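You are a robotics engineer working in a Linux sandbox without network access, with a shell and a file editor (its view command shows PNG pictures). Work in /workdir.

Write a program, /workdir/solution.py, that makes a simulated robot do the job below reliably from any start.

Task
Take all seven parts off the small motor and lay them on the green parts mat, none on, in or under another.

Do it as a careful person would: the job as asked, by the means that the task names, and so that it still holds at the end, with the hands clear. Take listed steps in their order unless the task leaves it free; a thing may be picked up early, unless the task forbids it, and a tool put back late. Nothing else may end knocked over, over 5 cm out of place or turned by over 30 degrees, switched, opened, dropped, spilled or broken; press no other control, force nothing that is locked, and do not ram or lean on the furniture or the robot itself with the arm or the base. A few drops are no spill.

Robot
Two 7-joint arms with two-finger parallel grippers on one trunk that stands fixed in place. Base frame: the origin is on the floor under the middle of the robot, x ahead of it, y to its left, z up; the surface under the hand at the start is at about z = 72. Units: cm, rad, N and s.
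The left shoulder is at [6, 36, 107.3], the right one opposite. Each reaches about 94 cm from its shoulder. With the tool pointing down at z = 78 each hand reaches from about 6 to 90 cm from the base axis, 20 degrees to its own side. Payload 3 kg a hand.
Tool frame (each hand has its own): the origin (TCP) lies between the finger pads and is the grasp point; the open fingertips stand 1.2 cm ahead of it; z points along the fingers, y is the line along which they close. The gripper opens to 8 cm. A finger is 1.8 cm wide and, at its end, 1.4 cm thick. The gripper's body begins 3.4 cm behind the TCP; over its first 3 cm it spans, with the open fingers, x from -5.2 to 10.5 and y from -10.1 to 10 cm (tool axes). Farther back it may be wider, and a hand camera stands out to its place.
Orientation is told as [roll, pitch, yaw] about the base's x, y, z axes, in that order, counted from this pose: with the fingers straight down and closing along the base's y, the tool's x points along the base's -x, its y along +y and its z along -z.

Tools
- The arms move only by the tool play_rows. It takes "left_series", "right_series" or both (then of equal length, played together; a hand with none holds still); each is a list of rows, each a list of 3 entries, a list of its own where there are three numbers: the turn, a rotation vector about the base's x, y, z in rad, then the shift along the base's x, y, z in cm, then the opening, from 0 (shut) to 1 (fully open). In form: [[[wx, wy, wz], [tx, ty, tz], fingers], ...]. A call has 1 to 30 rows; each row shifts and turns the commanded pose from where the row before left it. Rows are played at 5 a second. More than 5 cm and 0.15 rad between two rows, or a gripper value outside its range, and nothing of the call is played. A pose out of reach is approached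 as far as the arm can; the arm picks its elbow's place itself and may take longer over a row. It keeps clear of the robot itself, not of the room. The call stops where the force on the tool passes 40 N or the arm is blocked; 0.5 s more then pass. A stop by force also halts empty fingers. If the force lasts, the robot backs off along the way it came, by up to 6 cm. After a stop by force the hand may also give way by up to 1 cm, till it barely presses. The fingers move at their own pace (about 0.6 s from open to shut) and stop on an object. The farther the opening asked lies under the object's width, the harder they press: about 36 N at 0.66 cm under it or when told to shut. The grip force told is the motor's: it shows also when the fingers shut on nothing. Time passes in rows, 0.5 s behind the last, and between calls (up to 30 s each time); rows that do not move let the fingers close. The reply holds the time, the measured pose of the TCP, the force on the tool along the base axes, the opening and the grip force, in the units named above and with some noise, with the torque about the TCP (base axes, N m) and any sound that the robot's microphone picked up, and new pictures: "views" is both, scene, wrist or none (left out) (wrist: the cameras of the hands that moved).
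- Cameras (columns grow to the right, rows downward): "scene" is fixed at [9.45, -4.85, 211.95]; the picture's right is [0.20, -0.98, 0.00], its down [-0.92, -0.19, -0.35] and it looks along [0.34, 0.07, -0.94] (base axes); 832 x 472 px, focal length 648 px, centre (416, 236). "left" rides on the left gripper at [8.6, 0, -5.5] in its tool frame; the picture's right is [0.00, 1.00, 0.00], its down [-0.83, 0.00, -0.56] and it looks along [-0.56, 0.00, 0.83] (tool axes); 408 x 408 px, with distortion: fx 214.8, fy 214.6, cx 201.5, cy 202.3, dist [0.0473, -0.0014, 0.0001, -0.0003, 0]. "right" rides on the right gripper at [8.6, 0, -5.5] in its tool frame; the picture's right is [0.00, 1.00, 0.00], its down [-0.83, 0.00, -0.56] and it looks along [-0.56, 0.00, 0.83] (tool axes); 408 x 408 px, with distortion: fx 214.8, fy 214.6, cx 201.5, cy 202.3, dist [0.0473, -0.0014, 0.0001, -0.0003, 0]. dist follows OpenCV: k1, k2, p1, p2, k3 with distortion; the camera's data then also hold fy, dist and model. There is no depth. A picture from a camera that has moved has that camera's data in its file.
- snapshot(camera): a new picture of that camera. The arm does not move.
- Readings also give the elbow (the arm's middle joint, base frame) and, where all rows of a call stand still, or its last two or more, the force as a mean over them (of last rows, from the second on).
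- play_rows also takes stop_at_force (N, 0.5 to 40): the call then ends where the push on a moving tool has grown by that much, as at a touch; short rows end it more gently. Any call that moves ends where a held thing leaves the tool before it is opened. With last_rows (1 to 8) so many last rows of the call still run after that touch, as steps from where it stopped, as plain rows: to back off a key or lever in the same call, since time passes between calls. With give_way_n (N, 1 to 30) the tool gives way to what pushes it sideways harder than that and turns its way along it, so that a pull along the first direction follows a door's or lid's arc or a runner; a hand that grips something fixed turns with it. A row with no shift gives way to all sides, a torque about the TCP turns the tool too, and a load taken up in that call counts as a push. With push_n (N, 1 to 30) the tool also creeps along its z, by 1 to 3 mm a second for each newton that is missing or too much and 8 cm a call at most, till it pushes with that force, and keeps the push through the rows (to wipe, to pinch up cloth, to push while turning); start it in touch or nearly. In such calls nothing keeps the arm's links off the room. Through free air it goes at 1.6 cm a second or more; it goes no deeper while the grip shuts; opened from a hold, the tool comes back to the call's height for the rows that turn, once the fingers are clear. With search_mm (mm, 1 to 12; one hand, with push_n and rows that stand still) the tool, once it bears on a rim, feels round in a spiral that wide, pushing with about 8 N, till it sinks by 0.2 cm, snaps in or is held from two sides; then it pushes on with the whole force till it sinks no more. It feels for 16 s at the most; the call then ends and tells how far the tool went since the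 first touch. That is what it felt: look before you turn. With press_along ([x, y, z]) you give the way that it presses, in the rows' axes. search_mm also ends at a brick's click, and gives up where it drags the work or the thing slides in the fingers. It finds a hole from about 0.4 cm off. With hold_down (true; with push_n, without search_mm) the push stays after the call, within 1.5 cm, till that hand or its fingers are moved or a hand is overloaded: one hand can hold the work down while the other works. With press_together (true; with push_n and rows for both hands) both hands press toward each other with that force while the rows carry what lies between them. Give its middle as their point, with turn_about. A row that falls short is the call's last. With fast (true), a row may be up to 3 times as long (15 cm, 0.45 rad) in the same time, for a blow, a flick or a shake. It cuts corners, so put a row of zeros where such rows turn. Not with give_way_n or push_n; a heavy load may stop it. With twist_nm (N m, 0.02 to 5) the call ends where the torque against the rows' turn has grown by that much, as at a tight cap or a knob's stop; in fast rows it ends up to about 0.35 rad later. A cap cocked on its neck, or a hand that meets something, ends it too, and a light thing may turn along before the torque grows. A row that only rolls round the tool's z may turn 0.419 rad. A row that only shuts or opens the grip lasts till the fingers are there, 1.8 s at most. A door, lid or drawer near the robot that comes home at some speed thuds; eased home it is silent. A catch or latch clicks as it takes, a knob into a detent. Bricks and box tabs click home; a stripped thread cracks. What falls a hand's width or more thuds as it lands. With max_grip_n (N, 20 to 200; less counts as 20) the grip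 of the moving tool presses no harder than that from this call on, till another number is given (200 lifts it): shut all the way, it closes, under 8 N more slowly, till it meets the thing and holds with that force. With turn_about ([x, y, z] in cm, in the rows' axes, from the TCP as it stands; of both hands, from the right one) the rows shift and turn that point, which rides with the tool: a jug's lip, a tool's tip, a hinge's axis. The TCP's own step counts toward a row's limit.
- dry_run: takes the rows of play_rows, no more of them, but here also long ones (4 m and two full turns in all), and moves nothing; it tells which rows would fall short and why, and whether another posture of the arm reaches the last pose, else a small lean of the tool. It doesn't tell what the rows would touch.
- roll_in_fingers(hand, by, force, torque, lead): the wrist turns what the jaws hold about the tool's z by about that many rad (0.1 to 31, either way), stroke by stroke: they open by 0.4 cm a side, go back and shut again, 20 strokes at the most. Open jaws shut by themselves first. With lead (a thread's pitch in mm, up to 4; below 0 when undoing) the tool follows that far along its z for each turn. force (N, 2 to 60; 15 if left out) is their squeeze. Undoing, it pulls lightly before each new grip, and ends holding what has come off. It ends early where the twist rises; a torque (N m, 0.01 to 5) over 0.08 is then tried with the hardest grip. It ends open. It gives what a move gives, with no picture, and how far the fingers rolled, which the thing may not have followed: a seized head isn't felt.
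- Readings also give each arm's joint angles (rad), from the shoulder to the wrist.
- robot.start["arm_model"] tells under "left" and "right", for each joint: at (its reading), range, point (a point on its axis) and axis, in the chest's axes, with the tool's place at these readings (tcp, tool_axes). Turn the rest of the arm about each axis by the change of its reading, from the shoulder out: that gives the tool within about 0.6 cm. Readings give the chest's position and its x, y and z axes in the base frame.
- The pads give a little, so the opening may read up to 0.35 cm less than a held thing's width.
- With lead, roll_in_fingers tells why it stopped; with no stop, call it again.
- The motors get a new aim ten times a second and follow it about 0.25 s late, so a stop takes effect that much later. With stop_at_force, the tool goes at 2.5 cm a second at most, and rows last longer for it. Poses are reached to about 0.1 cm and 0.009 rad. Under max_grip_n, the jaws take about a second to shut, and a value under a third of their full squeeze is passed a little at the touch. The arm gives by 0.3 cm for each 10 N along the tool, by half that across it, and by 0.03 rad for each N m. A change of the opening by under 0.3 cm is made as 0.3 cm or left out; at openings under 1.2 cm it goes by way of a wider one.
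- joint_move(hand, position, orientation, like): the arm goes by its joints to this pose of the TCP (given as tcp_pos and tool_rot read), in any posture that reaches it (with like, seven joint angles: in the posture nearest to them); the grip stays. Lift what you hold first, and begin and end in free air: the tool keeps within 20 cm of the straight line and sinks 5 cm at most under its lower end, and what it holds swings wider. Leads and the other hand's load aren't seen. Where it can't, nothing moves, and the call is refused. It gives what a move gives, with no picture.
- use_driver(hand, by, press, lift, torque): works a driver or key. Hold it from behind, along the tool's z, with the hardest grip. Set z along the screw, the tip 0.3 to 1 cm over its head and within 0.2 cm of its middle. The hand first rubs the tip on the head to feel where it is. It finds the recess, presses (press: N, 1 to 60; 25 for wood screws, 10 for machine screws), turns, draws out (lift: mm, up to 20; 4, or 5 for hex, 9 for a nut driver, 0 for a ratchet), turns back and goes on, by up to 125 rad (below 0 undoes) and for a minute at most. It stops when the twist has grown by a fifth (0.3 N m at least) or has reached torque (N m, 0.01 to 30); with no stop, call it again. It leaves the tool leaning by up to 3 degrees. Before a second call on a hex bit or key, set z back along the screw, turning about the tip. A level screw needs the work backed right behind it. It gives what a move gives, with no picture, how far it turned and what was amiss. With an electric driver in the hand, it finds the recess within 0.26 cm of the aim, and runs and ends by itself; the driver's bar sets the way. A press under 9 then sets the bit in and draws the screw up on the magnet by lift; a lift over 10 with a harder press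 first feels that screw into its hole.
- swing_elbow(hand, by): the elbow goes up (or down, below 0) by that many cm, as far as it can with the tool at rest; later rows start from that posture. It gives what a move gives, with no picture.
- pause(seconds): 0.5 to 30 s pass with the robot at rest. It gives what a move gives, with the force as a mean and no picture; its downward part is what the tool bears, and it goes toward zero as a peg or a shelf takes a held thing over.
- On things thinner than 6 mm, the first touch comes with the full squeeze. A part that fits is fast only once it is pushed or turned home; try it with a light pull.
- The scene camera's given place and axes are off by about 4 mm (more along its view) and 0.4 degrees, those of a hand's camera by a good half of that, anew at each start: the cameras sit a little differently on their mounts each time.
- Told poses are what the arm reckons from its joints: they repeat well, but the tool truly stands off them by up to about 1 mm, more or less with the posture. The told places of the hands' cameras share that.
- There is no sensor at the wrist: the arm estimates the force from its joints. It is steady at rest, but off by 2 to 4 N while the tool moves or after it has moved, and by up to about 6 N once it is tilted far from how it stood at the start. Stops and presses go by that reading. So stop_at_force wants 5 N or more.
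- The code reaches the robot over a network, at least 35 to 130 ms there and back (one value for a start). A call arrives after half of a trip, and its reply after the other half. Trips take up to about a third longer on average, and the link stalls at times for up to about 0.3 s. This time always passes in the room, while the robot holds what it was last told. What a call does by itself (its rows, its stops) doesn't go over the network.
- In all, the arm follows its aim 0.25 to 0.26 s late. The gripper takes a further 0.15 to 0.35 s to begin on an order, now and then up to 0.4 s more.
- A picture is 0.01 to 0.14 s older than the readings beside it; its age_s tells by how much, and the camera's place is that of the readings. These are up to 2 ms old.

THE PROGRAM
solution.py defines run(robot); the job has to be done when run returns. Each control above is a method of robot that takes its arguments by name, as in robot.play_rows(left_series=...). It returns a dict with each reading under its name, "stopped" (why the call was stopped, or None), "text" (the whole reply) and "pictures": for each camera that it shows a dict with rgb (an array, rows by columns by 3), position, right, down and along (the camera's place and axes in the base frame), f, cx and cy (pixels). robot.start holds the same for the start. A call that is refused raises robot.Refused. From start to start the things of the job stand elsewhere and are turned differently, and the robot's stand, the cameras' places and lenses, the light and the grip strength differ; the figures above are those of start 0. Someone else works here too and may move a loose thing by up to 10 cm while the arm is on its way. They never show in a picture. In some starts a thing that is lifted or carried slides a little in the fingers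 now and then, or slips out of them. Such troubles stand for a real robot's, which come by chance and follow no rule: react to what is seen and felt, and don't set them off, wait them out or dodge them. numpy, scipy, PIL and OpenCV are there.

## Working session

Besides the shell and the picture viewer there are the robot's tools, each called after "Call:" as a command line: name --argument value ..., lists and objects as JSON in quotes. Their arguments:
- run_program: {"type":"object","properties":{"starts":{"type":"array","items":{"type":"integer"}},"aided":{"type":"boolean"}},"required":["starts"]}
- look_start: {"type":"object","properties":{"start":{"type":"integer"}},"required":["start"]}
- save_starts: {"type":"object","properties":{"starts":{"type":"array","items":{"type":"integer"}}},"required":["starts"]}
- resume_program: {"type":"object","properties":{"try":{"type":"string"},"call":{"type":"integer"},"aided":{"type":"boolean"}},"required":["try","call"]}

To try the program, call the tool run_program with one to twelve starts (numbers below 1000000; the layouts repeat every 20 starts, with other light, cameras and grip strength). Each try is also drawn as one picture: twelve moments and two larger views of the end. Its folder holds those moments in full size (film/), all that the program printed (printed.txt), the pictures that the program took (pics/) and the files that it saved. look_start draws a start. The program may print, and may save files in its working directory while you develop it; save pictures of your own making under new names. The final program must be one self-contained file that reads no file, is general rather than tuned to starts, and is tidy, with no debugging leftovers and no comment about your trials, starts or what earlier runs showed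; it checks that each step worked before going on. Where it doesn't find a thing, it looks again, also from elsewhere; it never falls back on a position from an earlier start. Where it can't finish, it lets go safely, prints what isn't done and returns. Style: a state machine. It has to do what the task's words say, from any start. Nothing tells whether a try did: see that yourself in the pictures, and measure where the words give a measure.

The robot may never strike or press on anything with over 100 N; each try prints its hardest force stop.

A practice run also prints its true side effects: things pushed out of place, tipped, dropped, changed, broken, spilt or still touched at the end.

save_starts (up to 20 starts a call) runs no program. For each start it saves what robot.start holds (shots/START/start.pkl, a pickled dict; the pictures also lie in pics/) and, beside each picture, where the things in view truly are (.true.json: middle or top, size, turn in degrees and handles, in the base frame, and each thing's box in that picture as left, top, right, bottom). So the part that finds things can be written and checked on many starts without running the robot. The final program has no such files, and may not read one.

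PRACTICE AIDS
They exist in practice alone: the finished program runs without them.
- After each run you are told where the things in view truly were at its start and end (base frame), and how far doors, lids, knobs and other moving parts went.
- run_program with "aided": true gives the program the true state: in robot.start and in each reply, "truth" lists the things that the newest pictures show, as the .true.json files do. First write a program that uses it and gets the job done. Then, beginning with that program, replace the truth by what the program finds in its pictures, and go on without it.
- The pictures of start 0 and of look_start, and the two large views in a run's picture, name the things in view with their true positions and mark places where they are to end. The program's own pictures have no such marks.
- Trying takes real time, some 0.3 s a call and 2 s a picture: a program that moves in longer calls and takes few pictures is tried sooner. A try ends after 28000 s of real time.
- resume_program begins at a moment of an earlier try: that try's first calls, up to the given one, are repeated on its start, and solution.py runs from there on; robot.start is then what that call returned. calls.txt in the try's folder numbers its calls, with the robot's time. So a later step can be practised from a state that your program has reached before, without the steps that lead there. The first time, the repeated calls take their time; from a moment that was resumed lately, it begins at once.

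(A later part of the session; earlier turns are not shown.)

Call:
run_program --starts '[0,1,2]' --aided true

```text
start 0: the program ran to its end; ended at 29 s after 30 calls; force stops 0; side effects: none; picture: runs/005_start0/film.png
truly, at the start (base frame, cm): green parts mat top [56.6, -15.5, 72.4], turned -90.0 degrees; copper head gasket middle [57.2, 17.0, 80.1], turned -90.0 degrees; finned head middle [58.6, 17.0, 82.4], turned -90.0 degrees; short cam housing middle [58.6, 17.0, 86.2], turned -90.0 degrees; black head bolt middle [55.4, 20.2, 84.0], turned -90.0 degrees; black head bolt middle [55.4, 13.8, 84.0], turned -90.0 degrees; black head bolt middle [61.8, 20.2, 84.0], turned -90.0 degrees; black head bolt middle [61.8, 13.8, 84.0], turned -90.0 degrees; tee socket wrench middle [55.6, 38.0, 78.0], turned 0.0 degrees; leaflet middle [83.5, 28.7, 85.3], turned -85.0 degrees
truly, at the end (base frame, cm): green parts mat top [56.6, -15.5, 72.4], turned -90.0 degrees; finned head middle [58.6, 17.0, 82.4], turned -90.0 degrees; short cam housing middle [58.6, 17.0, 86.2], turned -90.0 degrees; black head bolt middle [55.4, 20.2, 84.0], turned -49.0 degrees; black head bolt middle [55.4, 13.8, 84.0], turned -90.0 degrees; black head bolt middle [61.8, 20.2, 84.0], turned -90.0 degrees; black head bolt middle [61.8, 13.8, 84.0], turned -49.0 degrees; tee socket wrench middle [55.6, 38.0, 78.0], turned 0.0 degrees; leaflet middle [83.5, 28.7, 85.3], turned -85.0 degrees
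.51 gf=35.8 F=[ 0.1 -1.3  0.9] T=[-0.05 -0.06  0.04] stop=None
[5] t=8.3 turn left p=[55.45 20.12 89.21] rpy=[-0.004  0.     0.117] w=1.51 gf=36.3 F=[-0.6 -0.5  1.2] T=[-0.15 -0.14 -0.01] stop=None
[6] t=9.3 turn left p=[55.45 20.11 89.22] rpy=[-0.006  0.     0.236] w=1.51 gf=36.4 F=[0.7 0.4 0.9] T=[-0.01  0.05  0.27] stop=None
    [(84.0, -76.0), (84.0, -90.0), (84.0, -90.0), (84.0, -90.0)]
[8] t=10.3 turn left p=[55.45 20.11 89.22] rpy=[-0.005  0.     0.356] w=1.51 gf=36.6 F=[-0.3 -0.1  0.8] T=[-0.15 -0.08  0.25] stop=None
[9] t=11.3 turn left p=[55.46 20.11 89.22] rpy=[-0.005 -0.     0.476] w=1.51 gf=36.2 F=[ 1.6 -3.1  0.8] T=[-0.1   0.04  0.24] stop=None
    [(84.0, -62.0), (84.0, -90.0), (84.0, -90.0), (84.0, -90.0)]
[11] t=12.4 turn left p=[55.46 20.11 89.22] rpy=[-0.005  0.     0.595] w=1.51 gf=35.9 F=[ 1.4 -1.5  0.5] T=[-0.1   0.08  0.16] stop=None
[12] t=13.3 turn left p=[55.44 20.11 89.23] rpy=[-0.005  0.     0.714] w=1.51 gf=36.3 F=[ 0.7 -1.8  1.4] T=[-0.17 -0.04  0.11] stop=None
    [(84.0, -49.0), (84.0, -90.0), (84.0, -90.0), (84.0, -90.0)]
    [(84.0, -49.0), (84.0, -90.0), (84.0, -90.0), (84.0, -90.0)]
[18] t=20.1 on head left p=[61.81 13.87 89.28] rpy=[ 0.002 -0.004  0.527] w=2.81 gf=0.1 F=[ 0.3 -0.5  1.5] T=[0.1  0.08 0.11] stop=None
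[19] t=21.3 shut left p=[61.86 13.77 89.39] rpy=[ 0.    -0.004  0.518] w=1.36 gf=35.4 F=[ 1.9 -2.6  2.4] T=[0.03 0.01 0.26] stop=None
[20] t=22.3 turn left p=[61.85 13.77 89.39] rpy=[-0.004 -0.001  0.642] w=1.36 gf=36.5 F=[ 5.4 -1.9  1.1] T=[-0.1  -0.03  0.07] stop=None
[21] t=23.3 turn left p=[61.85 13.77 89.39] rpy=[-0.004 -0.002  0.766] w=1.36 gf=35.9 F=[ 5.2 -1.6  0.8] T=[-0.16  0.11  0.22] stop=None
    [(84.0, -49.0), (84.0, -90.0), (84.0, -90.0), (84.0, -76.0)]
[23] t=24.3 turn left p=[61.85 13.77 89.4 ] rpy=[-0.004 -0.002  0.88 ] w=1.36 gf=35.5 F=[ 4.2 -2.9  1.1] T=[-0.05  0.18  0.12] stop=None
[24] t=25.3 turn left p=[61.85 13.77 89.4 ] rpy=[-4.000e-03 -1.000e-03  1.005e+00] w=1.36 gf=36.0 F=[ 5.  -1.5  1.6] T=[-0.18  0.12  0.31] stop=None
    [(84.0, -49.0), (84.0, -90.0), (84.0, -90.0), (84.0, -63.0)]
[26] t=26.3 turn left p=[61.85 13.77 89.4 ] rpy=[-0.004 -0.002  1.122] w=1.36 gf=36.1 F=[ 4.6 -1.5  1.8] T=[-0.23  0.23  0.24] stop=None
[27] t=27.3 turn left p=[61.85 13.77 89.4 ] rpy=[-0.003 -0.002  1.241] w=1.36 gf=36.4 F=[ 4.4 -2.1  1.2] T=[-0.11 -0.15  0.22] stop=None
    [(84.0, -49.0), (84.0, -90.0), (84.0, -90.0), (84.0, -49.0)]
    [(84.0, -49.0), (84.0, -90.0), (84.0, -90.0), (84.0, -49.0)]

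start 1: the program ran to its end; ended at 30 s after 30 calls; force stops 0; side effects: none; picture: runs/005_start1/film.png
truly, at the start (base frame, cm): green parts mat top [61.6, -15.5, 72.4], turned -90.0 degrees; copper head gasket middle [62.2, 17.0, 80.1], turned -90.0 degrees; finned head middle [63.6, 17.0, 82.4], turned -90.0 degrees; short cam housing middle [63.6, 17.0, 86.2], turned -90.0 degrees; black head bolt middle [60.4, 20.2, 84.0], turned -90.0 degrees; black head bolt middle [60.4, 13.8, 84.0], turned -90.0 degrees; black head bolt middle [66.8, 20.2, 84.0], turned -90.0 degrees; black head bolt middle [66.8, 13.8, 84.0], turned -90.0 degrees; tee socket wrench middle [60.6, 38.0, 78.0], turned 0.0 degrees
truly, at the end (base frame, cm): green parts mat top [61.6, -15.5, 72.4], turned -90.0 degrees; finned head middle [63.6, 17.0, 82.4], turned -90.0 degrees; short cam housing middle [63.6, 17.0, 86.2], turned -90.0 degrees; black head bolt middle [60.4, 20.2, 84.0], turned -49.0 degrees; black head bolt middle [60.4, 13.8, 84.0], turned -90.0 degrees; black head bolt middle [66.8, 20.2, 84.0], turned -90.0 degrees; black head bolt middle [66.8, 13.8, 84.0], turned -49.0 degrees; tee socket wrench middle [60.6, 38.0, 78.0], turned 0.0 degrees; leaflet middle [92.6, 13.5, 85.3], turned -89.0 degrees
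1] w=1.19 gf=43.0 F=[ 0.9 -2.9  1.5] T=[ 0.11 -0.24 -0.08] stop=None
[5] t=8.8 turn left p=[60.44 20.16 89.34] rpy=[-0.    -0.007  0.124] w=1.19 gf=42.7 F=[-1.9 -1.   2.7] T=[ 0.05 -0.18 -0.09] stop=None
[6] t=9.8 turn left p=[60.44 20.16 89.34] rpy=[ 0.    -0.007  0.239] w=1.19 gf=43.3 F=[-2.5  1.2  5. ] T=[-0.06 -0.06  0.  ] stop=None
    [(84.0, -76.0), (84.0, -90.0), (84.0, -90.0), (84.0, -90.0)]
[8] t=10.9 turn left p=[60.44 20.17 89.34] rpy=[ 0.    -0.007  0.361] w=1.19 gf=42.9 F=[-2.2 -0.8  4.3] T=[-0.08 -0.01 -0.12] stop=None
[9] t=11.8 turn left p=[60.44 20.17 89.35] rpy=[ 0.    -0.007  0.481] w=1.19 gf=43.1 F=[-1.6  0.4  5. ] T=[ 0.03  0.08 -0.01] stop=None
    [(84.0, -63.0), (84.0, -90.0), (84.0, -90.0), (84.0, -90.0)]
[11] t=12.9 turn left p=[60.43 20.17 89.35] rpy=[ 0.    -0.007  0.602] w=1.19 gf=43.3 F=[-2.4 -0.6  4.8] T=[-0.08 -0.2  -0.06] stop=None
[12] t=13.9 turn left p=[60.43 20.18 89.35] rpy=[-0.    -0.007  0.721] w=1.19 gf=42.7 F=[-2.7 -0.3  4.3] T=[-0.07 -0.14  0.04] stop=None
    [(84.0, -49.0), (84.0, -90.0), (84.0, -90.0), (84.0, -90.0)]
    [(84.0, -49.0), (84.0, -90.0), (84.0, -90.0), (84.0, -90.0)]
[18] t=21.0 on head left p=[66.84 13.83 89.25] rpy=[-0.004 -0.004  0.522] w=2.81 gf=0.0 F=[-0.4 -0.9 -0.6] T=[ 0.21 -0.11 -0.04] stop=None
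[19] t=22.4 shut left p=[66.87 13.78 89.27] rpy=[-0.004 -0.004  0.522] w=1.39 gf=43.3 F=[ 2.3 -2.6 -0.4] T=[ 0.08 -0.14 -0.15] stop=None
[20] t=23.4 turn left p=[66.87 13.79 89.28] rpy=[-0.003 -0.004  0.644] w=1.39 gf=42.8 F=[ 0.  -0.2  0.9] T=[ 0.29  0.07 -0.03] stop=None
[21] t=24.4 turn left p=[66.86 13.79 89.28] rpy=[-0.003 -0.003  0.759] w=1.39 gf=43.1 F=[-0.2 -0.6 -0.1] T=[ 0.2  -0.1   0.07] stop=None
    [(84.0, -49.0), (84.0, -90.0), (84.0, -90.0), (84.0, -76.0)]
[23] t=25.4 turn left p=[66.85 13.8  89.28] rpy=[-0.004 -0.004  0.88 ] w=1.39 gf=43.3 F=[ 0.2 -0.1 -0.1] T=[-0.02  0.08 -0.12] stop=None
[24] t=26.4 turn left p=[66.84 13.81 89.28] rpy=[-0.003 -0.004  1.   ] w=1.39 gf=43.0 F=[ 0.6  0.2 -0.3] T=[0.12 0.06 0.03] stop=None
    [(84.0, -49.0), (84.0, -90.0), (84.0, -90.0), (84.0, -63.0)]
[26] t=27.5 turn left p=[66.83 13.81 89.29] rpy=[-0.003 -0.003  1.124] w=1.39 gf=43.1 F=[-1.5 -0.8  1.5] T=[ 0.19 -0.02  0.12] stop=None
[27] t=28.5 turn left p=[66.82 13.82 89.29] rpy=[-0.004 -0.004  1.246] w=1.39 gf=43.0 F=[ 0.2 -1.   0.5] T=[ 0.03 -0.11  0.04] stop=None
    [(84.0, -49.0), (84.0, -90.0), (84.0, -90.0), (84.0, -49.0)]
    [(84.0, -49.0), (84.0, -90.0), (84.0, -90.0), (84.0, -49.0)]

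start 2: the program ran to its end; ended at 30 s after 30 calls; force stops 0; side effects: none; picture: runs/005_start2/film.png
truly, at the start (base frame, cm): green parts mat top [46.6, -10.5, 72.4], turned -90.0 degrees; copper head gasket middle [47.2, 22.0, 80.1], turned -90.0 degrees; finned head middle [48.6, 22.0, 82.4], turned -90.0 degrees; short cam housing middle [48.6, 22.0, 86.2], turned -90.0 degrees; black head bolt middle [45.4, 25.2, 84.0], turned -90.0 degrees; black head bolt middle [45.4, 18.8, 84.0], turned -90.0 degrees; black head bolt middle [51.8, 25.2, 84.0], turned -90.0 degrees; black head bolt middle [51.8, 18.8, 84.0], turned -90.0 degrees; tee socket wrench middle [45.6, 43.0, 78.0], turned 0.0 degrees; leaflet middle [76.7, 14.0, 85.3], turned -95.0 degrees
truly, at the end (base frame, cm): green parts mat top [46.6, -10.5, 72.4], turned -90.0 degrees; copper head gasket middle [47.2, 22.0, 80.1], turned -90.0 degrees; finned head middle [48.6, 22.0, 82.4], turned -90.0 degrees; short cam housing middle [48.6, 22.0, 86.2], turned -90.0 degrees; black head bolt middle [45.4, 25.2, 84.0], turned -49.0 degrees; black head bolt middle [45.4, 18.8, 84.0], turned -90.0 degrees; black head bolt middle [51.8, 25.2, 84.0], turned -90.0 degrees; black head bolt middle [51.8, 18.8, 84.0], turned -79.0 degrees; leaflet middle [76.7, 14.0, 85.3], turned -95.0 degrees; tee socket wrench middle [45.6, 43.0, 78.0], turned 0.0 degrees
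1 89.27] rpy=[ 0.    -0.001  0.002] w=1.22 gf=31.0 F=[ 0.  -1.1  1.5] T=[0.19 0.24 0.04] stop=None
[5] t=8.7 turn left p=[45.39 25.21 89.28] rpy=[ 0.    -0.002  0.117] w=1.22 gf=31.6 F=[ 1.5 -0.1 -0.5] T=[0.05 0.28 0.  ] stop=None
[6] t=9.7 turn left p=[45.39 25.21 89.28] rpy=[ 0.    -0.002  0.241] w=1.22 gf=30.7 F=[-0.4  0.8  0.5] T=[-0.13 -0.04 -0.11] stop=None
    [(84.0, -77.0), (84.0, -90.0), (84.0, -90.0), (84.0, -90.0)]
[8] t=10.8 turn left p=[45.39 25.22 89.28] rpy=[ 0.    -0.002  0.358] w=1.22 gf=31.0 F=[0.2 1.  1.2] T=[-0.02  0.   -0.11] stop=None
[9] t=11.8 turn left p=[45.38 25.22 89.28] rpy=[ 0.    -0.002  0.48 ] w=1.22 gf=30.9 F=[0.4 0.5 0.1] T=[ 0.02  0.1  -0.03] stop=None
    [(84.0, -63.0), (84.0, -90.0), (84.0, -90.0), (84.0, -90.0)]
[11] t=12.9 turn left p=[45.38 25.22 89.28] rpy=[ 0.    -0.002  0.6  ] w=1.22 gf=31.1 F=[1.1 0.7 0.2] T=[0.01 0.17 0.01] stop=None
[12] t=14.0 turn left p=[45.38 25.22 89.29] rpy=[ 0.    -0.002  0.717] w=1.22 gf=31.2 F=[0.4 0.4 0.3] T=[0.05 0.12 0.05] stop=None
    [(84.0, -49.0), (84.0, -90.0), (84.0, -90.0), (84.0, -90.0)]
    [(84.0, -49.0), (84.0, -90.0), (84.0, -90.0), (84.0, -90.0)]
[18] t=20.8 on head left p=[51.77 18.9  89.26] rpy=[-0.005 -0.002  0.522] w=2.81 gf=0.1 F=[ 0.2  0.  -0.3] T=[ 0.28  0.07 -0.15] stop=None
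[19] t=22.4 shut left p=[51.81 18.83 89.24] rpy=[-0.004 -0.002  0.522] w=1.39 gf=31.0 F=[ 1.6 -1.9  0.1] T=[ 0.26  0.1  -0.17] stop=None
[20] t=23.4 turn left p=[51.77 18.8  89.24] rpy=[-0.004 -0.004  0.635] w=1.37 gf=31.1 F=[ 1.1 -2.4  0.4] T=[ 0.23  0.06 -0.05] stop=None
[21] t=24.4 turn left p=[51.78 18.81 89.24] rpy=[-0.003 -0.004  0.757] w=1.35 gf=30.7 F=[ 2.5 -2.2 -0.5] T=[0.02 0.19 0.01] stop=None
    [(84.0, -49.0), (84.0, -90.0), (84.0, -90.0), (84.0, -90.0)]
[23] t=25.6 turn left p=[51.83 18.86 89.24] rpy=[-0.005 -0.005  0.881] w=1.29 gf=30.9 F=[ 2.7 -2.4  0.7] T=[0.02 0.22 0.11] stop=None
[24] t=26.6 turn left p=[51.84 18.87 89.24] rpy=[-0.008 -0.002  1.004] w=1.23 gf=30.7 F=[0.3 1.2 0. ] T=[-0.18  0.06  0.15] stop=None
    [(84.0, -49.0), (84.0, -90.0), (84.0, -90.0), (84.0, -90.0)]
[26] t=27.7 turn left p=[51.83 18.86 89.24] rpy=[-0.007 -0.002  1.117] w=1.22 gf=31.0 F=[ 0.6 -0.1 -0.5] T=[ 0.09  0.16 -0.01] stop=None
[27] t=28.7 turn left p=[51.82 18.86 89.24] rpy=[-0.007 -0.002  1.239] w=1.22 gf=31.3 F=[0.7 1.3 0. ] T=[ 0.01  0.13 -0.14] stop=None
    [(84.0, -49.0), (84.0, -90.0), (84.0, -90.0), (84.0, -79.0)]
    [(84.0, -49.0), (84.0, -90.0), (84.0, -90.0), (84.0, -79.0)]
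```

```bash
cd /workdir; cat runs/005_start0/printed.txt; ls runs
```

```text
[3] t=6.0 on head left p=[55.43 20.16 89.21] rpy=[-0.004  0.    -0.004] w=2.78 gf=0.0 F=[ 0.  -0.3  0.8] T=[-0.04 -0.02  0.1 ] stop=None
[4] t=7.3 shut left p=[55.44 20.12 89.21] rpy=[-0.004  0.    -0.004] w=1.51 gf=35.8 F=[ 0.1 -1.3  0.9] T=[-0.05 -0.06  0.04] stop=None
[5] t=8.3 turn left p=[55.45 20.12 89.21] rpy=[-0.004  0.     0.117] w=1.51 gf=36.3 F=[-0.6 -0.5  1.2] T=[-0.15 -0.14 -0.01] stop=None
[6] t=9.3 turn left p=[55.45 20.11 89.22] rpy=[-0.006  0.     0.236] w=1.51 gf=36.4 F=[0.7 0.4 0.9] T=[-0.01  0.05  0.27] stop=None
    [(84.0, -76.0), (84.0, -90.0), (84.0, -90.0), (84.0, -90.0)]
[8] t=10.3 turn left p=[55.45 20.11 89.22] rpy=[-0.005  0.     0.356] w=1.51 gf=36.6 F=[-0.3 -0.1  0.8] T=[-0.15 -0.08  0.25] stop=None
[9] t=11.3 turn left p=[55.46 20.11 89.22] rpy=[-0.005 -0.     0.476] w=1.51 gf=36.2 F=[ 1.6 -3.1  0.8] T=[-0.1   0.04  0.24] stop=None
    [(84.0, -62.0), (84.0, -90.0), (84.0, -90.0), (84.0, -90.0)]
[11] t=12.4 turn left p=[55.46 20.11 89.22] rpy=[-0.005  0.     0.595] w=1.51 gf=35.9 F=[ 1.4 -1.5  0.5] T=[-0.1   0.08  0.16] stop=None
[12] t=13.3 turn left p=[55.44 20.11 89.23] rpy=[-0.005  0.     0.714] w=1.51 gf=36.3 F=[ 0.7 -1.8  1.4] T=[-0.17 -0.04  0.11] stop=None
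    [(84.0, -49.0), (84.0, -90.0), (84.0, -90.0), (84.0, -90.0)]
    [(84.0, -49.0), (84.0, -90.0), (84.0, -90.0), (84.0, -90.0)]
[18] t=20.1 on head left p=[61.81 13.87 89.28] rpy=[ 0.002 -0.004  0.527] w=2.81 gf=0.1 F=[ 0.3 -0.5  1.5] T=[0.1  0.08 0.11] stop=None
[19] t=21.3 shut left p=[61.86 13.77 89.39] rpy=[ 0.    -0.004  0.518] w=1.36 gf=35.4 F=[ 1.9 -2.6  2.4] T=[0.03 0.01 0.26] stop=None
[20] t=22.3 turn left p=[61.85 13.77 89.39] rpy=[-0.004 -0.001  0.642] w=1.36 gf=36.5 F=[ 5.4 -1.9  1.1] T=[-0.1  -0.03  0.07] stop=None
[21] t=23.3 turn left p=[61.85 13.77 89.39] rpy=[-0.004 -0.002  0.766] w=1.36 gf=35.9 F=[ 5.2 -1.6  0.8] T=[-0.16  0.11  0.22] stop=None
    [(84.0, -49.0), (84.0, -90.0), (84.0, -90.0), (84.0, -76.0)]
[23] t=24.3 turn left p=[61.85 13.77 89.4 ] rpy=[-0.004 -0.002  0.88 ] w=1.36 gf=35.5 F=[ 4.2 -2.9  1.1] T=[-0.05  0.18  0.12] stop=None
[24] t=25.3 turn left p=[61.85 13.77 89.4 ] rpy=[-4.000e-03 -1.000e-03  1.005e+00] w=1.36 gf=36.0 F=[ 5.  -1.5  1.6] T=[-0.18  0.12  0.31] stop=None
    [(84.0, -49.0), (84.0, -90.0), (84.0, -90.0), (84.0, -63.0)]
[26] t=26.3 turn left p=[61.85 13.77 89.4 ] rpy=[-0.004 -0.002  1.122] w=1.36 gf=36.1 F=[ 4.6 -1.5  1.8] T=[-0.23  0.23  0.24] stop=None
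[27] t=27.3 turn left p=[61.85 13.77 89.4 ] rpy=[-0.003 -0.002  1.241] w=1.36 gf=36.4 F=[ 4.4 -2.1  1.2] T=[-0.11 -0.15  0.22] stop=None
    [(84.0, -49.0), (84.0, -90.0), (84.0, -90.0), (84.0, -49.0)]
    [(84.0, -49.0), (84.0, -90.0), (84.0, -90.0), (84.0, -49.0)]
002_start0
003_start0
004_start0
005_start0
005_start1
005_start2
```

```bash
cd /workdir/dev; cat > lib1.py <<'EOF'
import math, time, pickle
import numpy as np, cv2
from scipy.spatial.transform import Rotation as Rot
R0=np.diag([-1.,1.,-1.])
LOG=open('log.txt','w',buffering=1)
def log(*a): print(*a,file=LOG)
def ori(roll=0,pitch=0,yaw=0):
    return Rot.from_euler('xyz',[roll,pitch,yaw]).as_matrix()@R0
def rpy(R): return Rot.from_matrix(R@R0).as_euler('xyz')
def look_pose(target,dist,R):
    al=R@np.array([-.5626,0,.8267]); cam=np.array(target)-dist*al
    return cam-R@np.array([8.6,0,-5.5])
Z3=[0.,0.,0.]
class Arm:
    def __init__(s,bot,side):
        s.bot=bot; s.side=side; s.grip=1.0; s.sync()
    def sync(s): s.cp=s.p; s.cR=s.R
    @property
    def p(s): return np.array(s.bot.last[s.side+'_tcp_pos'],float)
    @property
    def R(s): return ori(*s.bot.last[s.side+'_tool_rot'])
    @property
    def w(s): return s.bot.last[s.side+'_gripper_width']
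    @property
    def F(s): return np.array(s.bot.last[s.side+'_ft_force'])
    @property
    def T(s): return np.array(s.bot.last[s.side+'_torque'])
    @property
    def q(s): return np.array(s.bot.last[s.side+'_joint angles'])
    def play(s,rows,**k):
        r=s.bot.call('play_rows',**{s.side+'_series':rows},**k)
        for w,t,g in rows:
            s.cp=s.cp+t; s.cR=Rot.from_rotvec(w).as_matrix()@s.cR; s.grip=g
        if r['stopped']: s.sync()
        return r
    def rows(s,p=None,R=None,step=3.,turn=.14):
        d=np.zeros(3) if p is None else np.array(p,float)-s.cp
        w=np.zeros(3) if R is None else Rot.from_matrix(R@s.cR.T).as_rotvec()
        n=max(1,math.ceil(np.linalg.norm(d)/step),math.ceil(np.linalg.norm(w)/turn))
        return [[list(w/n),list(d/n),s.grip] for _ in range(n)]
    def go(s,p=None,R=None,step=3.,turn=.14,grip=None,**k):
        if grip is not None: s.grip=grip
        rows=s.rows(p,R,step,turn)
        for i in range(0,len(rows),30):
            r=s.play(rows[i:i+30],**k)
            if r['stopped']: break
        return r
    def rollrows(s,a,g):
        n=max(1,math.ceil(abs(a)/.41)); w=-s.cR[:,2]*a/n
        return [[list(w),Z3,g]]*n
    def by(s,d,**k): return s.go(s.cp+np.array(d,float),**k)
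    def set(s,g,n=1,**k): return s.play([[Z3,Z3,g]]*n,**k)
    def snap(s): return s.bot.call('snapshot',camera=s.side)['pictures'][s.side]
    def say(s,tag=''):
        log(f"[{s.bot.n}] t={s.bot.last['time_s']:.0f} {tag} p={np.round(s.p,2)} e={np.round(s.p-s.cp,2)} rpy={np.round(rpy(s.R),2)} w={s.w} F={s.F} T={s.T} q7={s.q[6]}"+(f" STOP={s.bot.stopped[:150]}" if s.bot.stopped else ''))
class Bot:
    def __init__(s,robot):
        s.robot=robot; s.last=dict(robot.start); s.n=0; s.stopped=None
        s.L=Arm(s,'left'); s.Rt=Arm(s,'right'); s.truth={}
        s.note(robot.start)
    def note(s,r):
        t=r.get('truth')
        if t:
            t=t['things'] if isinstance(t,dict) else t
            new={}
            for o in t: new.setdefault(o['name'],[]).append(o)
            s.truth.update(new)
    def call(s,name,**k):
        r=getattr(s.robot,name)(**k); s.n+=1
        s.last.update(r); s.stopped=r.get('stopped'); s.note(r)
        h=head(r)
        if h: log('      >>',h)
        return r
    def st(s,*names):
        for n in names: log('    ',n,[(o.get('centre',o.get('top')),o['yaw'],o.get('tilt')) for o in s.truth.get(n,[])])
def head(r):
    return ' | '.join(l for l in r['text'].split('\n') if not l.startswith(('left','right','chest','time_s','taken','stopped')))
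EOF
cat > e5.py <<'EOF'
STROKE=math.radians(300)
def unscrew(b,B):
    L=b.L
    L.go([L.cp[0],L.cp[1],max(94,L.cp[2])])
    L.go([B[0],B[1],94],ori(),grip=.32)
    # hex-aligned start, centred on the wrist's range
    a=math.pi/3*round((-0.785-STROKE/2-L.q[6])/(math.pi/3))
    if L.q[6]+a+STROKE>2.0: a-=math.pi/3
    L.play(L.rollrows(a,.32)); L.say('wound')
    L.go([B[0],B[1],89.3],step=1,stop_at_force=8); L.say('on head')
    for k in range(12):
        L.play([[Z3,Z3,0.]]+L.rollrows(STROKE,0.)+[[Z3,[0,0,.45],0.],[Z3,Z3,0.]]); L.say(f'stroke {k}')
        if L.p[2]-L.cp[2]>-.12: break
        L.play([[Z3,[0,0,-.45+.104],0.],[Z3,Z3,.32]]+L.rollrows(-STROKE,.32)); L.say('  back')
    L.snap(); b.st('black head bolt')
def run(robot):
    b=Bot(robot); L=b.L; Rr=b.Rt
    M=np.array(b.truth['finned head'][0]['centre']); mat=np.array(b.truth['green parts mat'][0]['top'])
    Rr.go([40,-50,110])
    for k,(d,yaw) in enumerate([((-3.2,3.2),0),((-3.2,-3.2),0),((3.2,-3.2),0),((3.2,3.2),0)]):
        B=M[:2]+d
        unscrew(b,B)
        L.by([0,0,1.5],step=.2,stop_at_force=8); L.say('free?')
        L.by([0,0,9],step=1,stop_at_force=10,views='wrist'); L.say('out'); b.st('black head bolt')
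        P=np.array([mat[0]-4,mat[1]+16-3.5*k,0])
        R=ori(0,1.22,0)
        L.go([P[0],P[1],101],ori()); L.go([P[0],P[1],88],R,views='wrist'); L.say('tilted')
        L.go([P[0],P[1],76.6],step=.5,stop_at_force=8,views='both'); L.say('down'); b.st('black head bolt')
        L.set(.3,views='wrist'); b.st('black head bolt')
        L.by([0,0,12]); L.go([P[0],P[1],95],ori(),views='wrist'); b.st('black head bolt')
EOF
cat lib1.py e5.py > ../solution.py
```

```text
(no output)
```

Call:
run_program --starts '[2]' --aided true

```text
start 2: the program ran to its end; ended at 150 s after 63 calls; force stops 3, the hardest at 45 N; side effects: none; picture: runs/006_start2/film.png
truly, at the start (base frame, cm): green parts mat top [46.6, -10.5, 72.4], turned -90.0 degrees; copper head gasket middle [47.2, 22.0, 80.1], turned -90.0 degrees; finned head middle [48.6, 22.0, 82.4], turned -90.0 degrees; short cam housing middle [48.6, 22.0, 86.2], turned -90.0 degrees; black head bolt middle [45.4, 25.2, 84.0], turned -90.0 degrees; black head bolt middle [45.4, 18.8, 84.0], turned -90.0 degrees; black head bolt middle [51.8, 25.2, 84.0], turned -90.0 degrees; black head bolt middle [51.8, 18.8, 84.0], turned -90.0 degrees; tee socket wrench middle [45.6, 43.0, 78.0], turned 0.0 degrees; leaflet middle [76.7, 14.0, 85.3], turned -95.0 degrees
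truly, at the end (base frame, cm): green parts mat top [46.6, -10.5, 72.4], turned -90.0 degrees; copper head gasket middle [47.2, 22.0, 80.1], turned -90.0 degrees; finned head middle [48.6, 22.0, 82.4], turned -90.0 degrees; short cam housing middle [48.6, 22.0, 86.2], turned -90.0 degrees; black head bolt middle [45.4, 25.2, 84.3], turned 11.0 degrees; black head bolt middle [45.4, 18.8, 84.0], turned -90.0 degrees; black head bolt middle [51.8, 25.2, 84.0], turned -90.0 degrees; black head bolt middle [51.8, 18.8, 84.0], turned -90.0 degrees
```

```bash
cd /workdir; ls runs/006_start2; head -36 runs/006_start2/log.txt
```

```text
calls.txt
film
film.png
log.txt
pics
printed.txt
solution.py
      >> stops so far: 1, the hardest at 45 N
      >> stops so far: 1, the hardest at 45 N
      >> stops so far: 1, the hardest at 45 N
      >> stops so far: 1, the hardest at 45 N
[4] t=10 wound p=[45.35 25.2  93.94] e=[-0.05 -0.   -0.06] rpy=[ 0.   -0.    2.09] w=2.6 F=[ 0.1  0.4 -0.2] T=[-0.1   0.   -0.16] q7=-3.641
      >> stops so far: 1, the hardest at 45 N
[5] t=12 on head p=[45.42 25.22 89.27] e=[ 0.02  0.02 -0.03] rpy=[0.  0.  2.1] w=2.6 F=[0.  0.3 0.4] T=[ 0.17  0.   -0.02] q7=-3.644
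      >> stops so far: 1, the hardest at 45 N
[6] t=17 stroke 0 p=[45.43 25.24 89.34] e=[ 0.03  0.04 -0.41] rpy=[0.   0.   1.06] w=1.22 F=[  4.6  -2.9 -11.6] T=[0.13 0.22 0.  ] q7=1.393
      >> stops so far: 1, the hardest at 45 N
[7] t=21   back p=[45.37 25.15 89.39] e=[-0.03 -0.05 -0.01] rpy=[-0.    0.    2.09] w=2.53 F=[-0.2 -0.2 -1. ] T=[ 0.26 -0.04 -0.17] q7=-3.569
      >> stops so far: 1, the hardest at 45 N
[8] t=25 stroke 1 p=[45.42 25.22 89.48] e=[ 0.02  0.02 -0.37] rpy=[ 0.   -0.    1.05] w=1.22 F=[ 6.6 -0.1 -9.2] T=[-0.08  0.    0.07] q7=1.4
      >> stops so far: 1, the hardest at 45 N
[9] t=29   back p=[45.39 25.15 89.51] e=[-0.01 -0.05  0.  ] rpy=[0.   0.   2.09] w=2.53 F=[-0.3 -0.3  0.1] T=[0.14 0.   0.03] q7=-3.517
      >> stops so far: 1, the hardest at 45 N
[10] t=33 stroke 2 p=[45.42 25.22 89.56] e=[ 0.02  0.02 -0.4 ] rpy=[ 0.   -0.    1.05] w=1.22 F=[  5.1  -1.7 -10.8] T=[0.04 0.13 0.  ] q7=1.405
      >> stops so far: 1, the hardest at 45 N
[11] t=37   back p=[45.36 25.16 89.59] e=[-0.04 -0.04 -0.02] rpy=[-0.    0.    2.08] w=2.53 F=[ 0.1  0.5 -0.4] T=[ 0.05  0.08 -0.13] q7=-3.461
      >> stops so far: 2, the hardest at 45 N
[12] t=38 stroke 3 p=[45.46 25.14 89.59] e=[0. 0. 0.] rpy=[-0.    0.01  2.09] w=1.22 F=[ 0.7  1.  -0.3] T=[-0.07  0.12 -0.11] q7=-3.457 STOP=stopped in row 1 (left hand): the force on the tool passed its limit at 40 N (the readings are from after the stop); the commanded pose is now the mea
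     black head bolt [([45.4, 25.2, 84.3], 91.0, 0), ([45.4, 18.8, 84.0], -90.0, 0), ([51.8, 25.2, 84.0], -90.0, 0), ([51.8, 18.8, 84.0], -90.0, 0)]
      >> stops so far: 2, the hardest at 45 N
[14] t=39 free? p=[45.44 25.17 89.69] e=[0. 0. 0.] rpy=[-0.    0.    2.09] w=1.22 F=[ 1.4 -0.2 -1.2] T=[ 0.05  0.12 -0.1 ] q7=-3.454 STOP=stopped in row 2 (left hand): the force on the tool changed by as much as was asked; the commanded pose now lies on the row's line, as far along as th
      >> stops so far: 2, the hardest at 45 N
[15] t=40 out p=[45.44 25.17 89.69] e=[0. 0. 0.] rpy=[-0.    0.    2.09] w=1.22 F=[ 0.4 -0.3 -1.2] T=[ 0.06  0.11 -0.1 ] q7=-3.456 STOP=stopped in row 1 (left hand): the force on the tool changed by as much as was asked; the commanded pose now lies on the row's line, as far along as th
     black head bolt [([45.4, 25.2, 84.3], 91.0, 0), ([45.4, 18.8, 84.0], -90.0, 0), ([51.8, 25.2, 84.0], -90.0, 0), ([51.8, 18.8, 84.0], -90.0, 0)]
      >> stops so far: 3, the hardest at 45 N
      >> stops so far: 3, the hardest at 45 N
[17] t=43 tilted p=[44.95 21.04 89.58] e=[0. 0. 0.] rpy=[0.19 0.18 1.66] w=0.0 F=[0.5 1.6 1.3] T=[-0.03  0.15 -0.12] q7=-3.641 STOP=stopped in row 4 (left hand): the held thing left the tool; the commanded pose is now the measured one
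      >> stops so far: 3, the hardest at 45 N
[18] t=44 down p=[44.88 20.7  89.32] e=[0. 0. 0.] rpy=[0.19 0.18 1.66] w=0.0 F=[1.7 1.  1. ] T=[-0.05  0.31 -0.16] q7=-3.634 STOP=stopped in row 3 (left hand): the force on the tool changed by as much as was asked; the commanded pose now lies on the row's line, as far along as th
     black head bolt [([45.4, 25.2, 84.3], 11.0, 0), ([45.4, 18.8, 84.0], -90.0, 0), ([51.8, 25.2, 84.0], -90.0, 0), ([51.8, 18.8, 84.0], -90.0, 0)]
      >> stops so far: 3, the hardest at 45 N
     black head bolt [([45.4, 25.2, 84.3], 11.0, 0), ([45.4, 18.8, 84.0], -90.0, 0), ([51.8, 25.2, 84.0], -90.0, 0), ([51.8, 18.8, 84.0], -90.0, 0)]
      >> stops so far: 3, the hardest at 45 N
```

```bash
cd /workdir; head -3 runs/006_start2/calls.txt; grep -v ">>" runs/006_start2/log.txt | sed -n 20,50p | cut -c1-230; ls runs/006_start2/film
```

```text
1 3.9 s play_rows
2 4.7 s play_rows
3 6.1 s play_rows
[25] t=52 on head p=[44.32 18.03 98.19] e=[-1.08 -0.77  8.89] rpy=[0.14 0.16 1.33] w=2.39 F=[1.1 0.2 0.6] T=[0.07 0.19 0.  ] q7=-3.643
[26] t=56 stroke 0 p=[44.26 18.02 98.6 ] e=[-1.14 -0.78  8.85] rpy=[0.13 0.16 0.29] w=0.0 F=[ 1.7 -0.1 -1.4] T=[0.18 0.26 0.01] q7=1.126
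     black head bolt [([45.4, 25.2, 84.3], 11.0, 0), ([45.4, 18.8, 84.0], -90.0, 0), ([51.8, 25.2, 84.0], -90.0, 0), ([51.8, 18.8, 84.0], -90.0, 0)]
[28] t=58 free? p=[ 44.32  18.02 100.14] e=[-1.08 -0.78  8.89] rpy=[0.13 0.16 0.28] w=0.0 F=[ 1.2  0.7 -1.3] T=[0.18 0.14 0.01] q7=1.124
[29] t=63 out p=[ 44.27  18.08 109.17] e=[-1.13 -0.72  8.92] rpy=[0.13 0.16 0.28] w=0.0 F=[ 0.1  0.9 -1.6] T=[ 0.06 -0.03  0.09] q7=1.138
     black head bolt [([45.4, 25.2, 84.3], 11.0, 0), ([45.4, 18.8, 84.0], -90.0, 0), ([51.8, 25.2, 84.0], -90.0, 0), ([51.8, 18.8, 84.0], -90.0, 0)]
[31] t=68 tilted p=[41.54  1.22 96.94] e=[-1.06 -0.78  8.94] rpy=[1.39 0.28 1.65] w=0.0 F=[ 3.1  0.7 -2. ] T=[0.26 0.32 0.07] q7=1.599
[32] t=73 down p=[41.5   1.22 85.43] e=[-1.1  -0.78  8.83] rpy=[1.39 0.28 1.65] w=0.0 F=[3.6 0.9 0.1] T=[0.11 0.13 0.19] q7=1.499
     black head bolt [([45.4, 25.2, 84.3], 11.0, 0), ([45.4, 18.8, 84.0], -90.0, 0), ([51.8, 25.2, 84.0], -90.0, 0), ([51.8, 18.8, 84.0], -90.0, 0)]
     black head bolt [([45.4, 25.2, 84.3], 11.0, 0), ([45.4, 18.8, 84.0], -90.0, 0), ([51.8, 25.2, 84.0], -90.0, 0), ([51.8, 18.8, 84.0], -90.0, 0)]
     black head bolt [([45.4, 25.2, 84.3], 11.0, 0), ([45.4, 18.8, 84.0], -90.0, 0), ([51.8, 25.2, 84.0], -90.0, 0), ([51.8, 18.8, 84.0], -90.0, 0)]
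[38] t=84 wound p=[ 50.68  18.02 102.87] e=[-1.12 -0.78  8.87] rpy=[0.14 0.16 2.37] w=2.39 F=[ 0.9 -0.7 -1.6] T=[0.15 0.17 0.06] q7=-2.808
[39] t=86 on head p=[50.7  17.98 98.15] e=[-1.1  -0.82  8.85] rpy=[0.14 0.16 2.38] w=2.39 F=[0.7 0.6 0.5] T=[ 0.13  0.1  -0.08] q7=-2.787
[40] t=91 stroke 0 p=[50.7  18.01 98.52] e=[-1.1  -0.79  8.77] rpy=[0.13 0.16 1.33] w=0.0 F=[ 0.6  0.8 -1.5] T=[-0.03  0.23  0.07] q7=1.773
     black head bolt [([45.4, 25.2, 84.3], 11.0, 0), ([45.4, 18.8, 84.0], -90.0, 0), ([51.8, 25.2, 84.0], -90.0, 0), ([51.8, 18.8, 84.0], -90.0, 0)]
[42] t=93 free? p=[ 50.67  17.99 100.09] e=[-1.13 -0.81  8.84] rpy=[0.13 0.16 1.33] w=0.0 F=[ 1.1  1.  -1.6] T=[-0.02  0.33  0.06] q7=1.785
[43] t=97 out p=[ 50.64  18.04 109.05] e=[-1.16 -0.76  8.8 ] rpy=[0.13 0.16 1.33] w=0.0 F=[ 1.4  0.4 -1.9] T=[-0.05  0.35 -0.07] q7=1.876
     black head bolt [([45.4, 25.2, 84.3], 11.0, 0), ([45.4, 18.8, 84.0], -90.0, 0), ([51.8, 25.2, 84.0], -90.0, 0), ([51.8, 18.8, 84.0], -90.0, 0)]
[45] t=103 tilted p=[41.42 -2.3  96.78] e=[-1.18 -0.8   8.78] rpy=[1.38 0.28 1.64] w=0.0 F=[ 4.3  0.7 -1.4] T=[0.23 0.18 0.04] q7=1.662
[46] t=109 down p=[41.48 -2.32 85.38] e=[-1.12 -0.82  8.78] rpy=[1.38 0.28 1.64] w=0.0 F=[ 2.2  0.8 -1.4] T=[0.16 0.3  0.17] q7=1.566
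     black head bolt [([45.4, 25.2, 84.3], 11.0, 0), ([45.4, 18.8, 84.0], -90.0, 0), ([51.8, 25.2, 84.0], -90.0, 0), ([51.8, 18.8, 84.0], -90.0, 0)]
     black head bolt [([45.4, 25.2, 84.3], 11.0, 0), ([45.4, 18.8, 84.0], -90.0, 0), ([51.8, 25.2, 84.0], -90.0, 0), ([51.8, 18.8, 84.0], -90.0, 0)]
     black head bolt [([45.4, 25.2, 84.3], 11.0, 0), ([45.4, 18.8, 84.0], -90.0, 0), ([51.8, 25.2, 84.0], -90.0, 0), ([51.8, 18.8, 84.0], -90.0, 0)]
[52] t=120 wound p=[ 50.68  24.41 102.75] e=[-1.12 -0.79  8.75] rpy=[0.14 0.16 2.37] w=2.39 F=[ 0.8  0.2 -0.5] T=[ 0.04  0.18 -0.15] q7=-2.89
[53] t=123 on head p=[50.65 24.4  98.05] e=[-1.15 -0.8   8.75] rpy=[0.14 0.16 2.38] w=2.39 F=[0.4 0.3 1.2] T=[-0.06  0.09  0.1 ] q7=-2.883
[54] t=128 stroke 0 p=[50.7  24.4  98.53] e=[-1.1  -0.8   8.78] rpy=[0.14 0.16 1.33] w=0.0 F=[ 0.8  0.2 -0.7] T=[0.11 0.22 0.02] q7=1.819
     black head bolt [([45.4, 25.2, 84.3], 11.0, 0), ([45.4, 18.8, 84.0], -90.0, 0), ([51.8, 25.2, 84.0], -90.0, 0), ([51.8, 18.8, 84.0], -90.0, 0)]
[56] t=130 free? p=[ 50.66  24.4  100.  ] e=[-1.14 -0.8   8.75] rpy=[0.14 0.16 1.33] w=0.0 F=[ 0.8  1.3 -1.6] T=[ 0.03  0.3  -0.01] q7=1.78
[57] t=134 out p=[ 50.64  24.38 109.05] e=[-1.16 -0.82  8.8 ] rpy=[0.14 0.16 1.33] w=0.0 F=[ 0.1  0.8 -0.2] T=[ 0.08  0.08 -0.03] q7=1.833
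     black head bolt [([45.4, 25.2, 84.3], 11.0, 0), ([45.4, 18.8, 84.0], -90.0, 0), ([51.8, 25.2, 84.0], -90.0, 0), ([51.8, 18.8, 84.0], -90.0, 0)]
[59] t=139 tilted p=[41.41 -5.87 96.81] e=[-1.19 -0.87  8.81] rpy=[1.38 0.28 1.64] w=0.0 F=[ 3.6  0.7 -0.8] T=[0.21 0.24 0.14] q7=1.768
00_0s.png
01_12s.png
02_29s.png
03_43s.png
04_50s.png
05_63s.png
06_84s.png
07_97s.png
08_109s.png
09_123s.png
10_137s.png
11_150s.png
```

View /workdir/runs/006_start2/film.png

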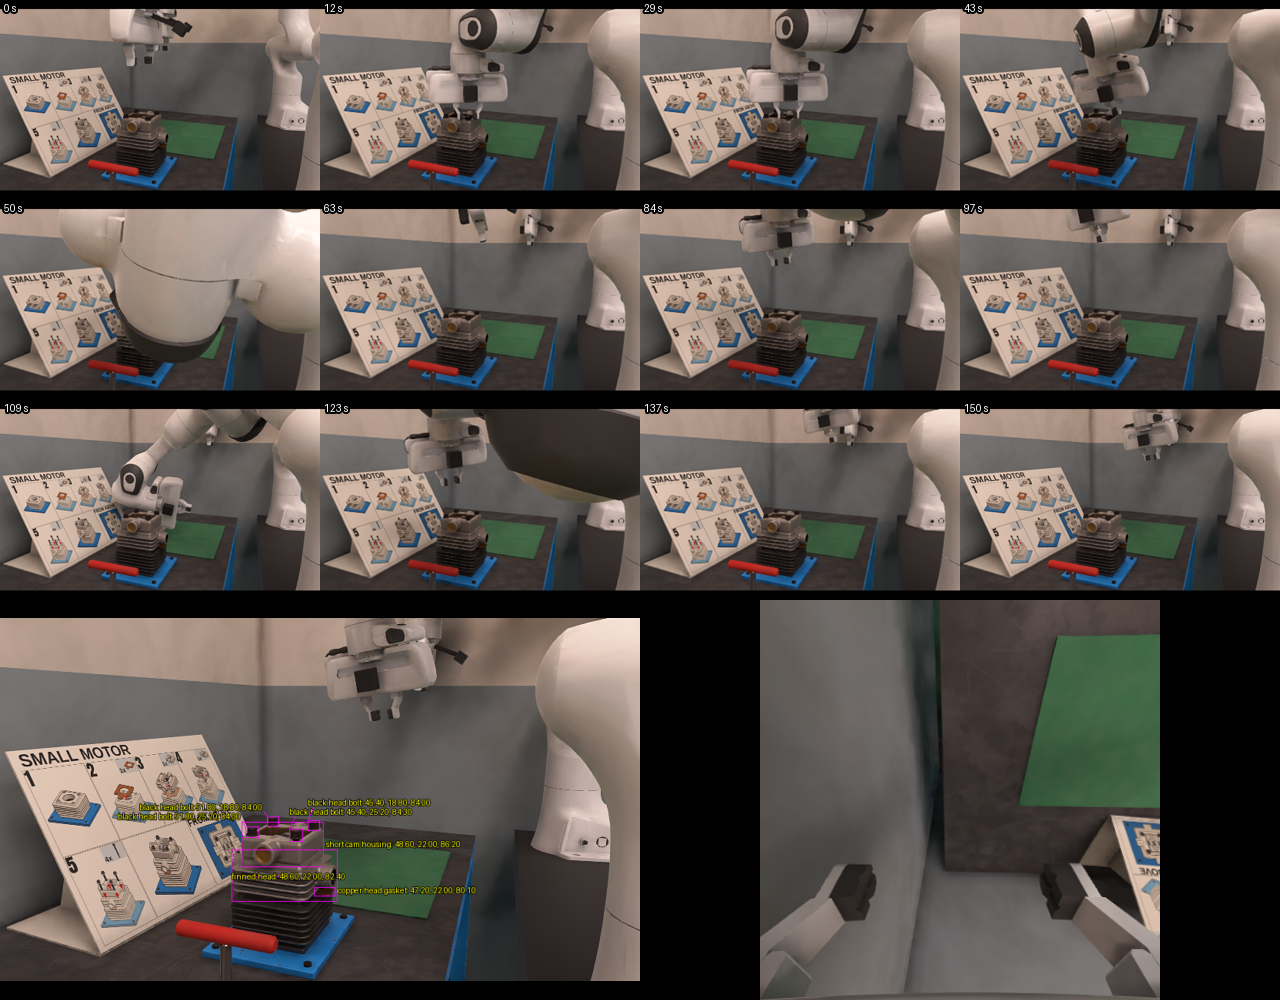

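```bash
cd /workdir/dev; cat > lib2.py <<'EOF'
import math, time, pickle
import numpy as np, cv2
from scipy.spatial.transform import Rotation as Rot
R0=np.diag([-1.,1.,-1.])
LOG=open('log.txt','w',buffering=1)
def log(*a): print(*a,file=LOG)
def ori(roll=0,pitch=0,yaw=0):
    return Rot.from_euler('xyz',[roll,pitch,yaw]).as_matrix()@R0
def look_pose(target,dist,yaw,pitch):
    R=ori(0,pitch,yaw)
    al=R@np.array([-.5626,0,.8267]); cam=np.array(target)-dist*al
    return cam-R@np.array([8.6,0,-5.5])
Z3=[0.,0.,0.]
class Arm:
    def __init__(s,bot,side):
        s.bot=bot; s.side=side; s.sign=1 if side=='left' else -1; s.grip=s.w/8 if s.bot.last[side+'_grasp_force']<5 else 0.; s.sync()
    def az(s,p): return math.atan2(p[1]-36*s.sign,p[0]-6)
    def sync(s):
        s.cp=s.p; s.ca=np.array(s.bot.last[s.side+'_tool_rot'],float)
        g=s.az(s.p)+s.sign*s.q[6]
        s.ca[2]+=2*math.pi*round((g-s.ca[2])/(2*math.pi))
    @property
    def p(s): return np.array(s.bot.last[s.side+'_tcp_pos'],float)
    @property
    def R(s): return ori(*s.bot.last[s.side+'_tool_rot'])
    @property
    def w(s): return s.bot.last[s.side+'_gripper_width']
    @property
    def F(s): return np.array(s.bot.last[s.side+'_ft_force'])
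    @property
    def T(s): return np.array(s.bot.last[s.side+'_torque'])
    @property
    def q(s): return np.array(s.bot.last[s.side+'_joint angles'])
    def leg(s,p=None,yaw=None,pitch=None,grip=None,step=3.,turn=.14,roll=0.):
        p=s.cp if p is None else np.array(p,float)
        a=np.array([roll,s.ca[1] if pitch is None else pitch,s.ca[2] if yaw is None else yaw])
        if grip is not None: s.grip=grip
        d=p-s.cp; da=a-s.ca
        if np.linalg.norm(d)<1e-9 and np.abs(da[:2]).max()<1e-9 and np.abs(a[:2]).max()<1e-6: turn=.41
        n=max(1,math.ceil(np.linalg.norm(d)/step),math.ceil(np.linalg.norm(da)/turn))
        Rs=[ori(*(s.ca+da*i/n)) for i in range(n+1)]
        s.cp=p.copy(); s.ca=a
        return [[list(Rot.from_matrix(Rs[i+1]@Rs[i].T).as_rotvec()),list(d/n),s.grip] for i in range(n)]
    def play(s,rows,**k):
        for i in range(0,len(rows),30):
            r=s.bot.call('play_rows',**{s.side+'_series':rows[i:i+30]},**k)
            if r['stopped']: s.sync(); return r
        if np.linalg.norm(s.p-s.cp)>.8: log('SHORT',s.p-s.cp); s.sync()
        return r
    def go(s,p=None,yaw=None,pitch=None,grip=None,step=3.,turn=.14,**k):
        return s.play(s.leg(p,yaw,pitch,grip,step,turn),**k)
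    def by(s,d,**k): return s.go(s.cp+np.array(d,float),**k)
    def hold(s,g): s.grip=g; return [[Z3,Z3,g]]
    def set(s,g,n=1,**k): return s.play(s.hold(g)*n,**k)
    def snap(s): return s.bot.call('snapshot',camera=s.side)['pictures'][s.side]
    def say(s,tag=''):
        log(f"[{s.bot.n}] t={s.bot.last['time_s']:.0f} {tag} p={np.round(s.p,2)} e={np.round(s.p-s.cp,2)} a={np.round(s.ca[1:],2)} w={s.w} g={s.bot.last[s.side+'_grasp_force']} F={s.F} T={s.T} q3,7={s.q[[2,6]]}"+(f" STOP={s.bot.stopped[:90]}" if s.bot.stopped else ''))
class Bot:
    def __init__(s,robot):
        s.robot=robot; s.last=dict(robot.start); s.n=0; s.stopped=None; s.h=''
        if 'left_tcp_pos' not in s.last: s.call('pause',seconds=.5)
        s.L=Arm(s,'left'); s.Rt=Arm(s,'right'); s.truth={}
        s.note(robot.start)
    def note(s,r):
        t=r.get('truth')
        if t:
            t=t['things'] if isinstance(t,dict) else t
            new={}
            for o in t: new.setdefault(o['name'],[]).append(o)
            if not hasattr(s,'truth'): s.truth={}
            s.truth.update(new)
    def call(s,name,**k):
        r=getattr(s.robot,name)(**k); s.n+=1
        s.last.update(r); s.stopped=r.get('stopped'); s.note(r)
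        h=head(r)
        if h and h!=s.h: log('      >>',h); s.h=h
        return r
    def st(s,*names):
        for n in names: log('    ',n,[(o.get('centre',o.get('top')),o['yaw'],o.get('tilt')) for o in s.truth.get(n,[])])
def head(r):
    return ' | '.join(l for l in r['text'].split('\n') if not l.startswith(('left','right','chest','time_s','taken','stopped')))
EOF
cat > e6.py <<'EOF'
STROKE=math.radians(240)
def unscrew(b,B):
    L=b.L
    L.go([L.cp[0],L.cp[1],max(95,L.cp[2])])
    L.go([B[0],B[1],95],0,0,grip=.32)
    top=L.az(B)-.785+STROKE/2
    a=math.pi/3*round((top-STROKE)/(math.pi/3))
    L.go(yaw=a)
    L.go([B[0],B[1],89.3],step=1,stop_at_force=8); L.say('on head')
    for k in range(14):
        L.play(L.hold(0.)+L.leg(yaw=a+STROKE)+L.leg(L.cp+[0,0,.45])+L.hold(0.),max_grip_n=50); L.say(f'stroke {k}')
        if L.p[2]-L.cp[2]>-.12 and not b.stopped: break
        L.play(L.leg([B[0],B[1],89.3+.083*(k+1)])+L.hold(.32)+L.leg(yaw=a))
    L.snap(); b.st('black head bolt')
def run(robot):
    b=Bot(robot); L=b.L; Rr=b.Rt
    M=np.array(b.truth['finned head'][0]['centre']); mat=np.array(b.truth['green parts mat'][0]['top'])
    Rr.go([38,-32,115])
    for k,(d,yaw) in enumerate([((-3.2,3.2),0),((-3.2,-3.2),0),((3.2,-3.2),0),((3.2,3.2),0)]):
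        B=M[:2]+d
        unscrew(b,B)
        L.by([0,0,1.5],step=.2,stop_at_force=8); L.say('free?')
        if b.stopped: return
        L.go(yaw=0)
        L.by([0,0,9.5],step=1,stop_at_force=10,views='wrist'); L.say('out'); b.st('black head bolt')
        if b.stopped: return
        P=np.array([mat[0]-4,mat[1]+16-3.5*k,0])
        L.go([P[0],P[1],101]); L.go([P[0],P[1],88],0,-1.22,views='wrist'); L.say('tilted')
        L.go([P[0],P[1],76.6],step=.5,stop_at_force=8,views='wrist'); L.say('down'); b.st('black head bolt')
        L.set(.3,views='wrist'); b.st('black head bolt')
        L.by([0,0,12]); L.go([P[0],P[1],95],0,0,views='wrist'); b.st('black head bolt')
EOF
cat lib2.py e6.py > ../solution.py
```

```text
(no output)
```

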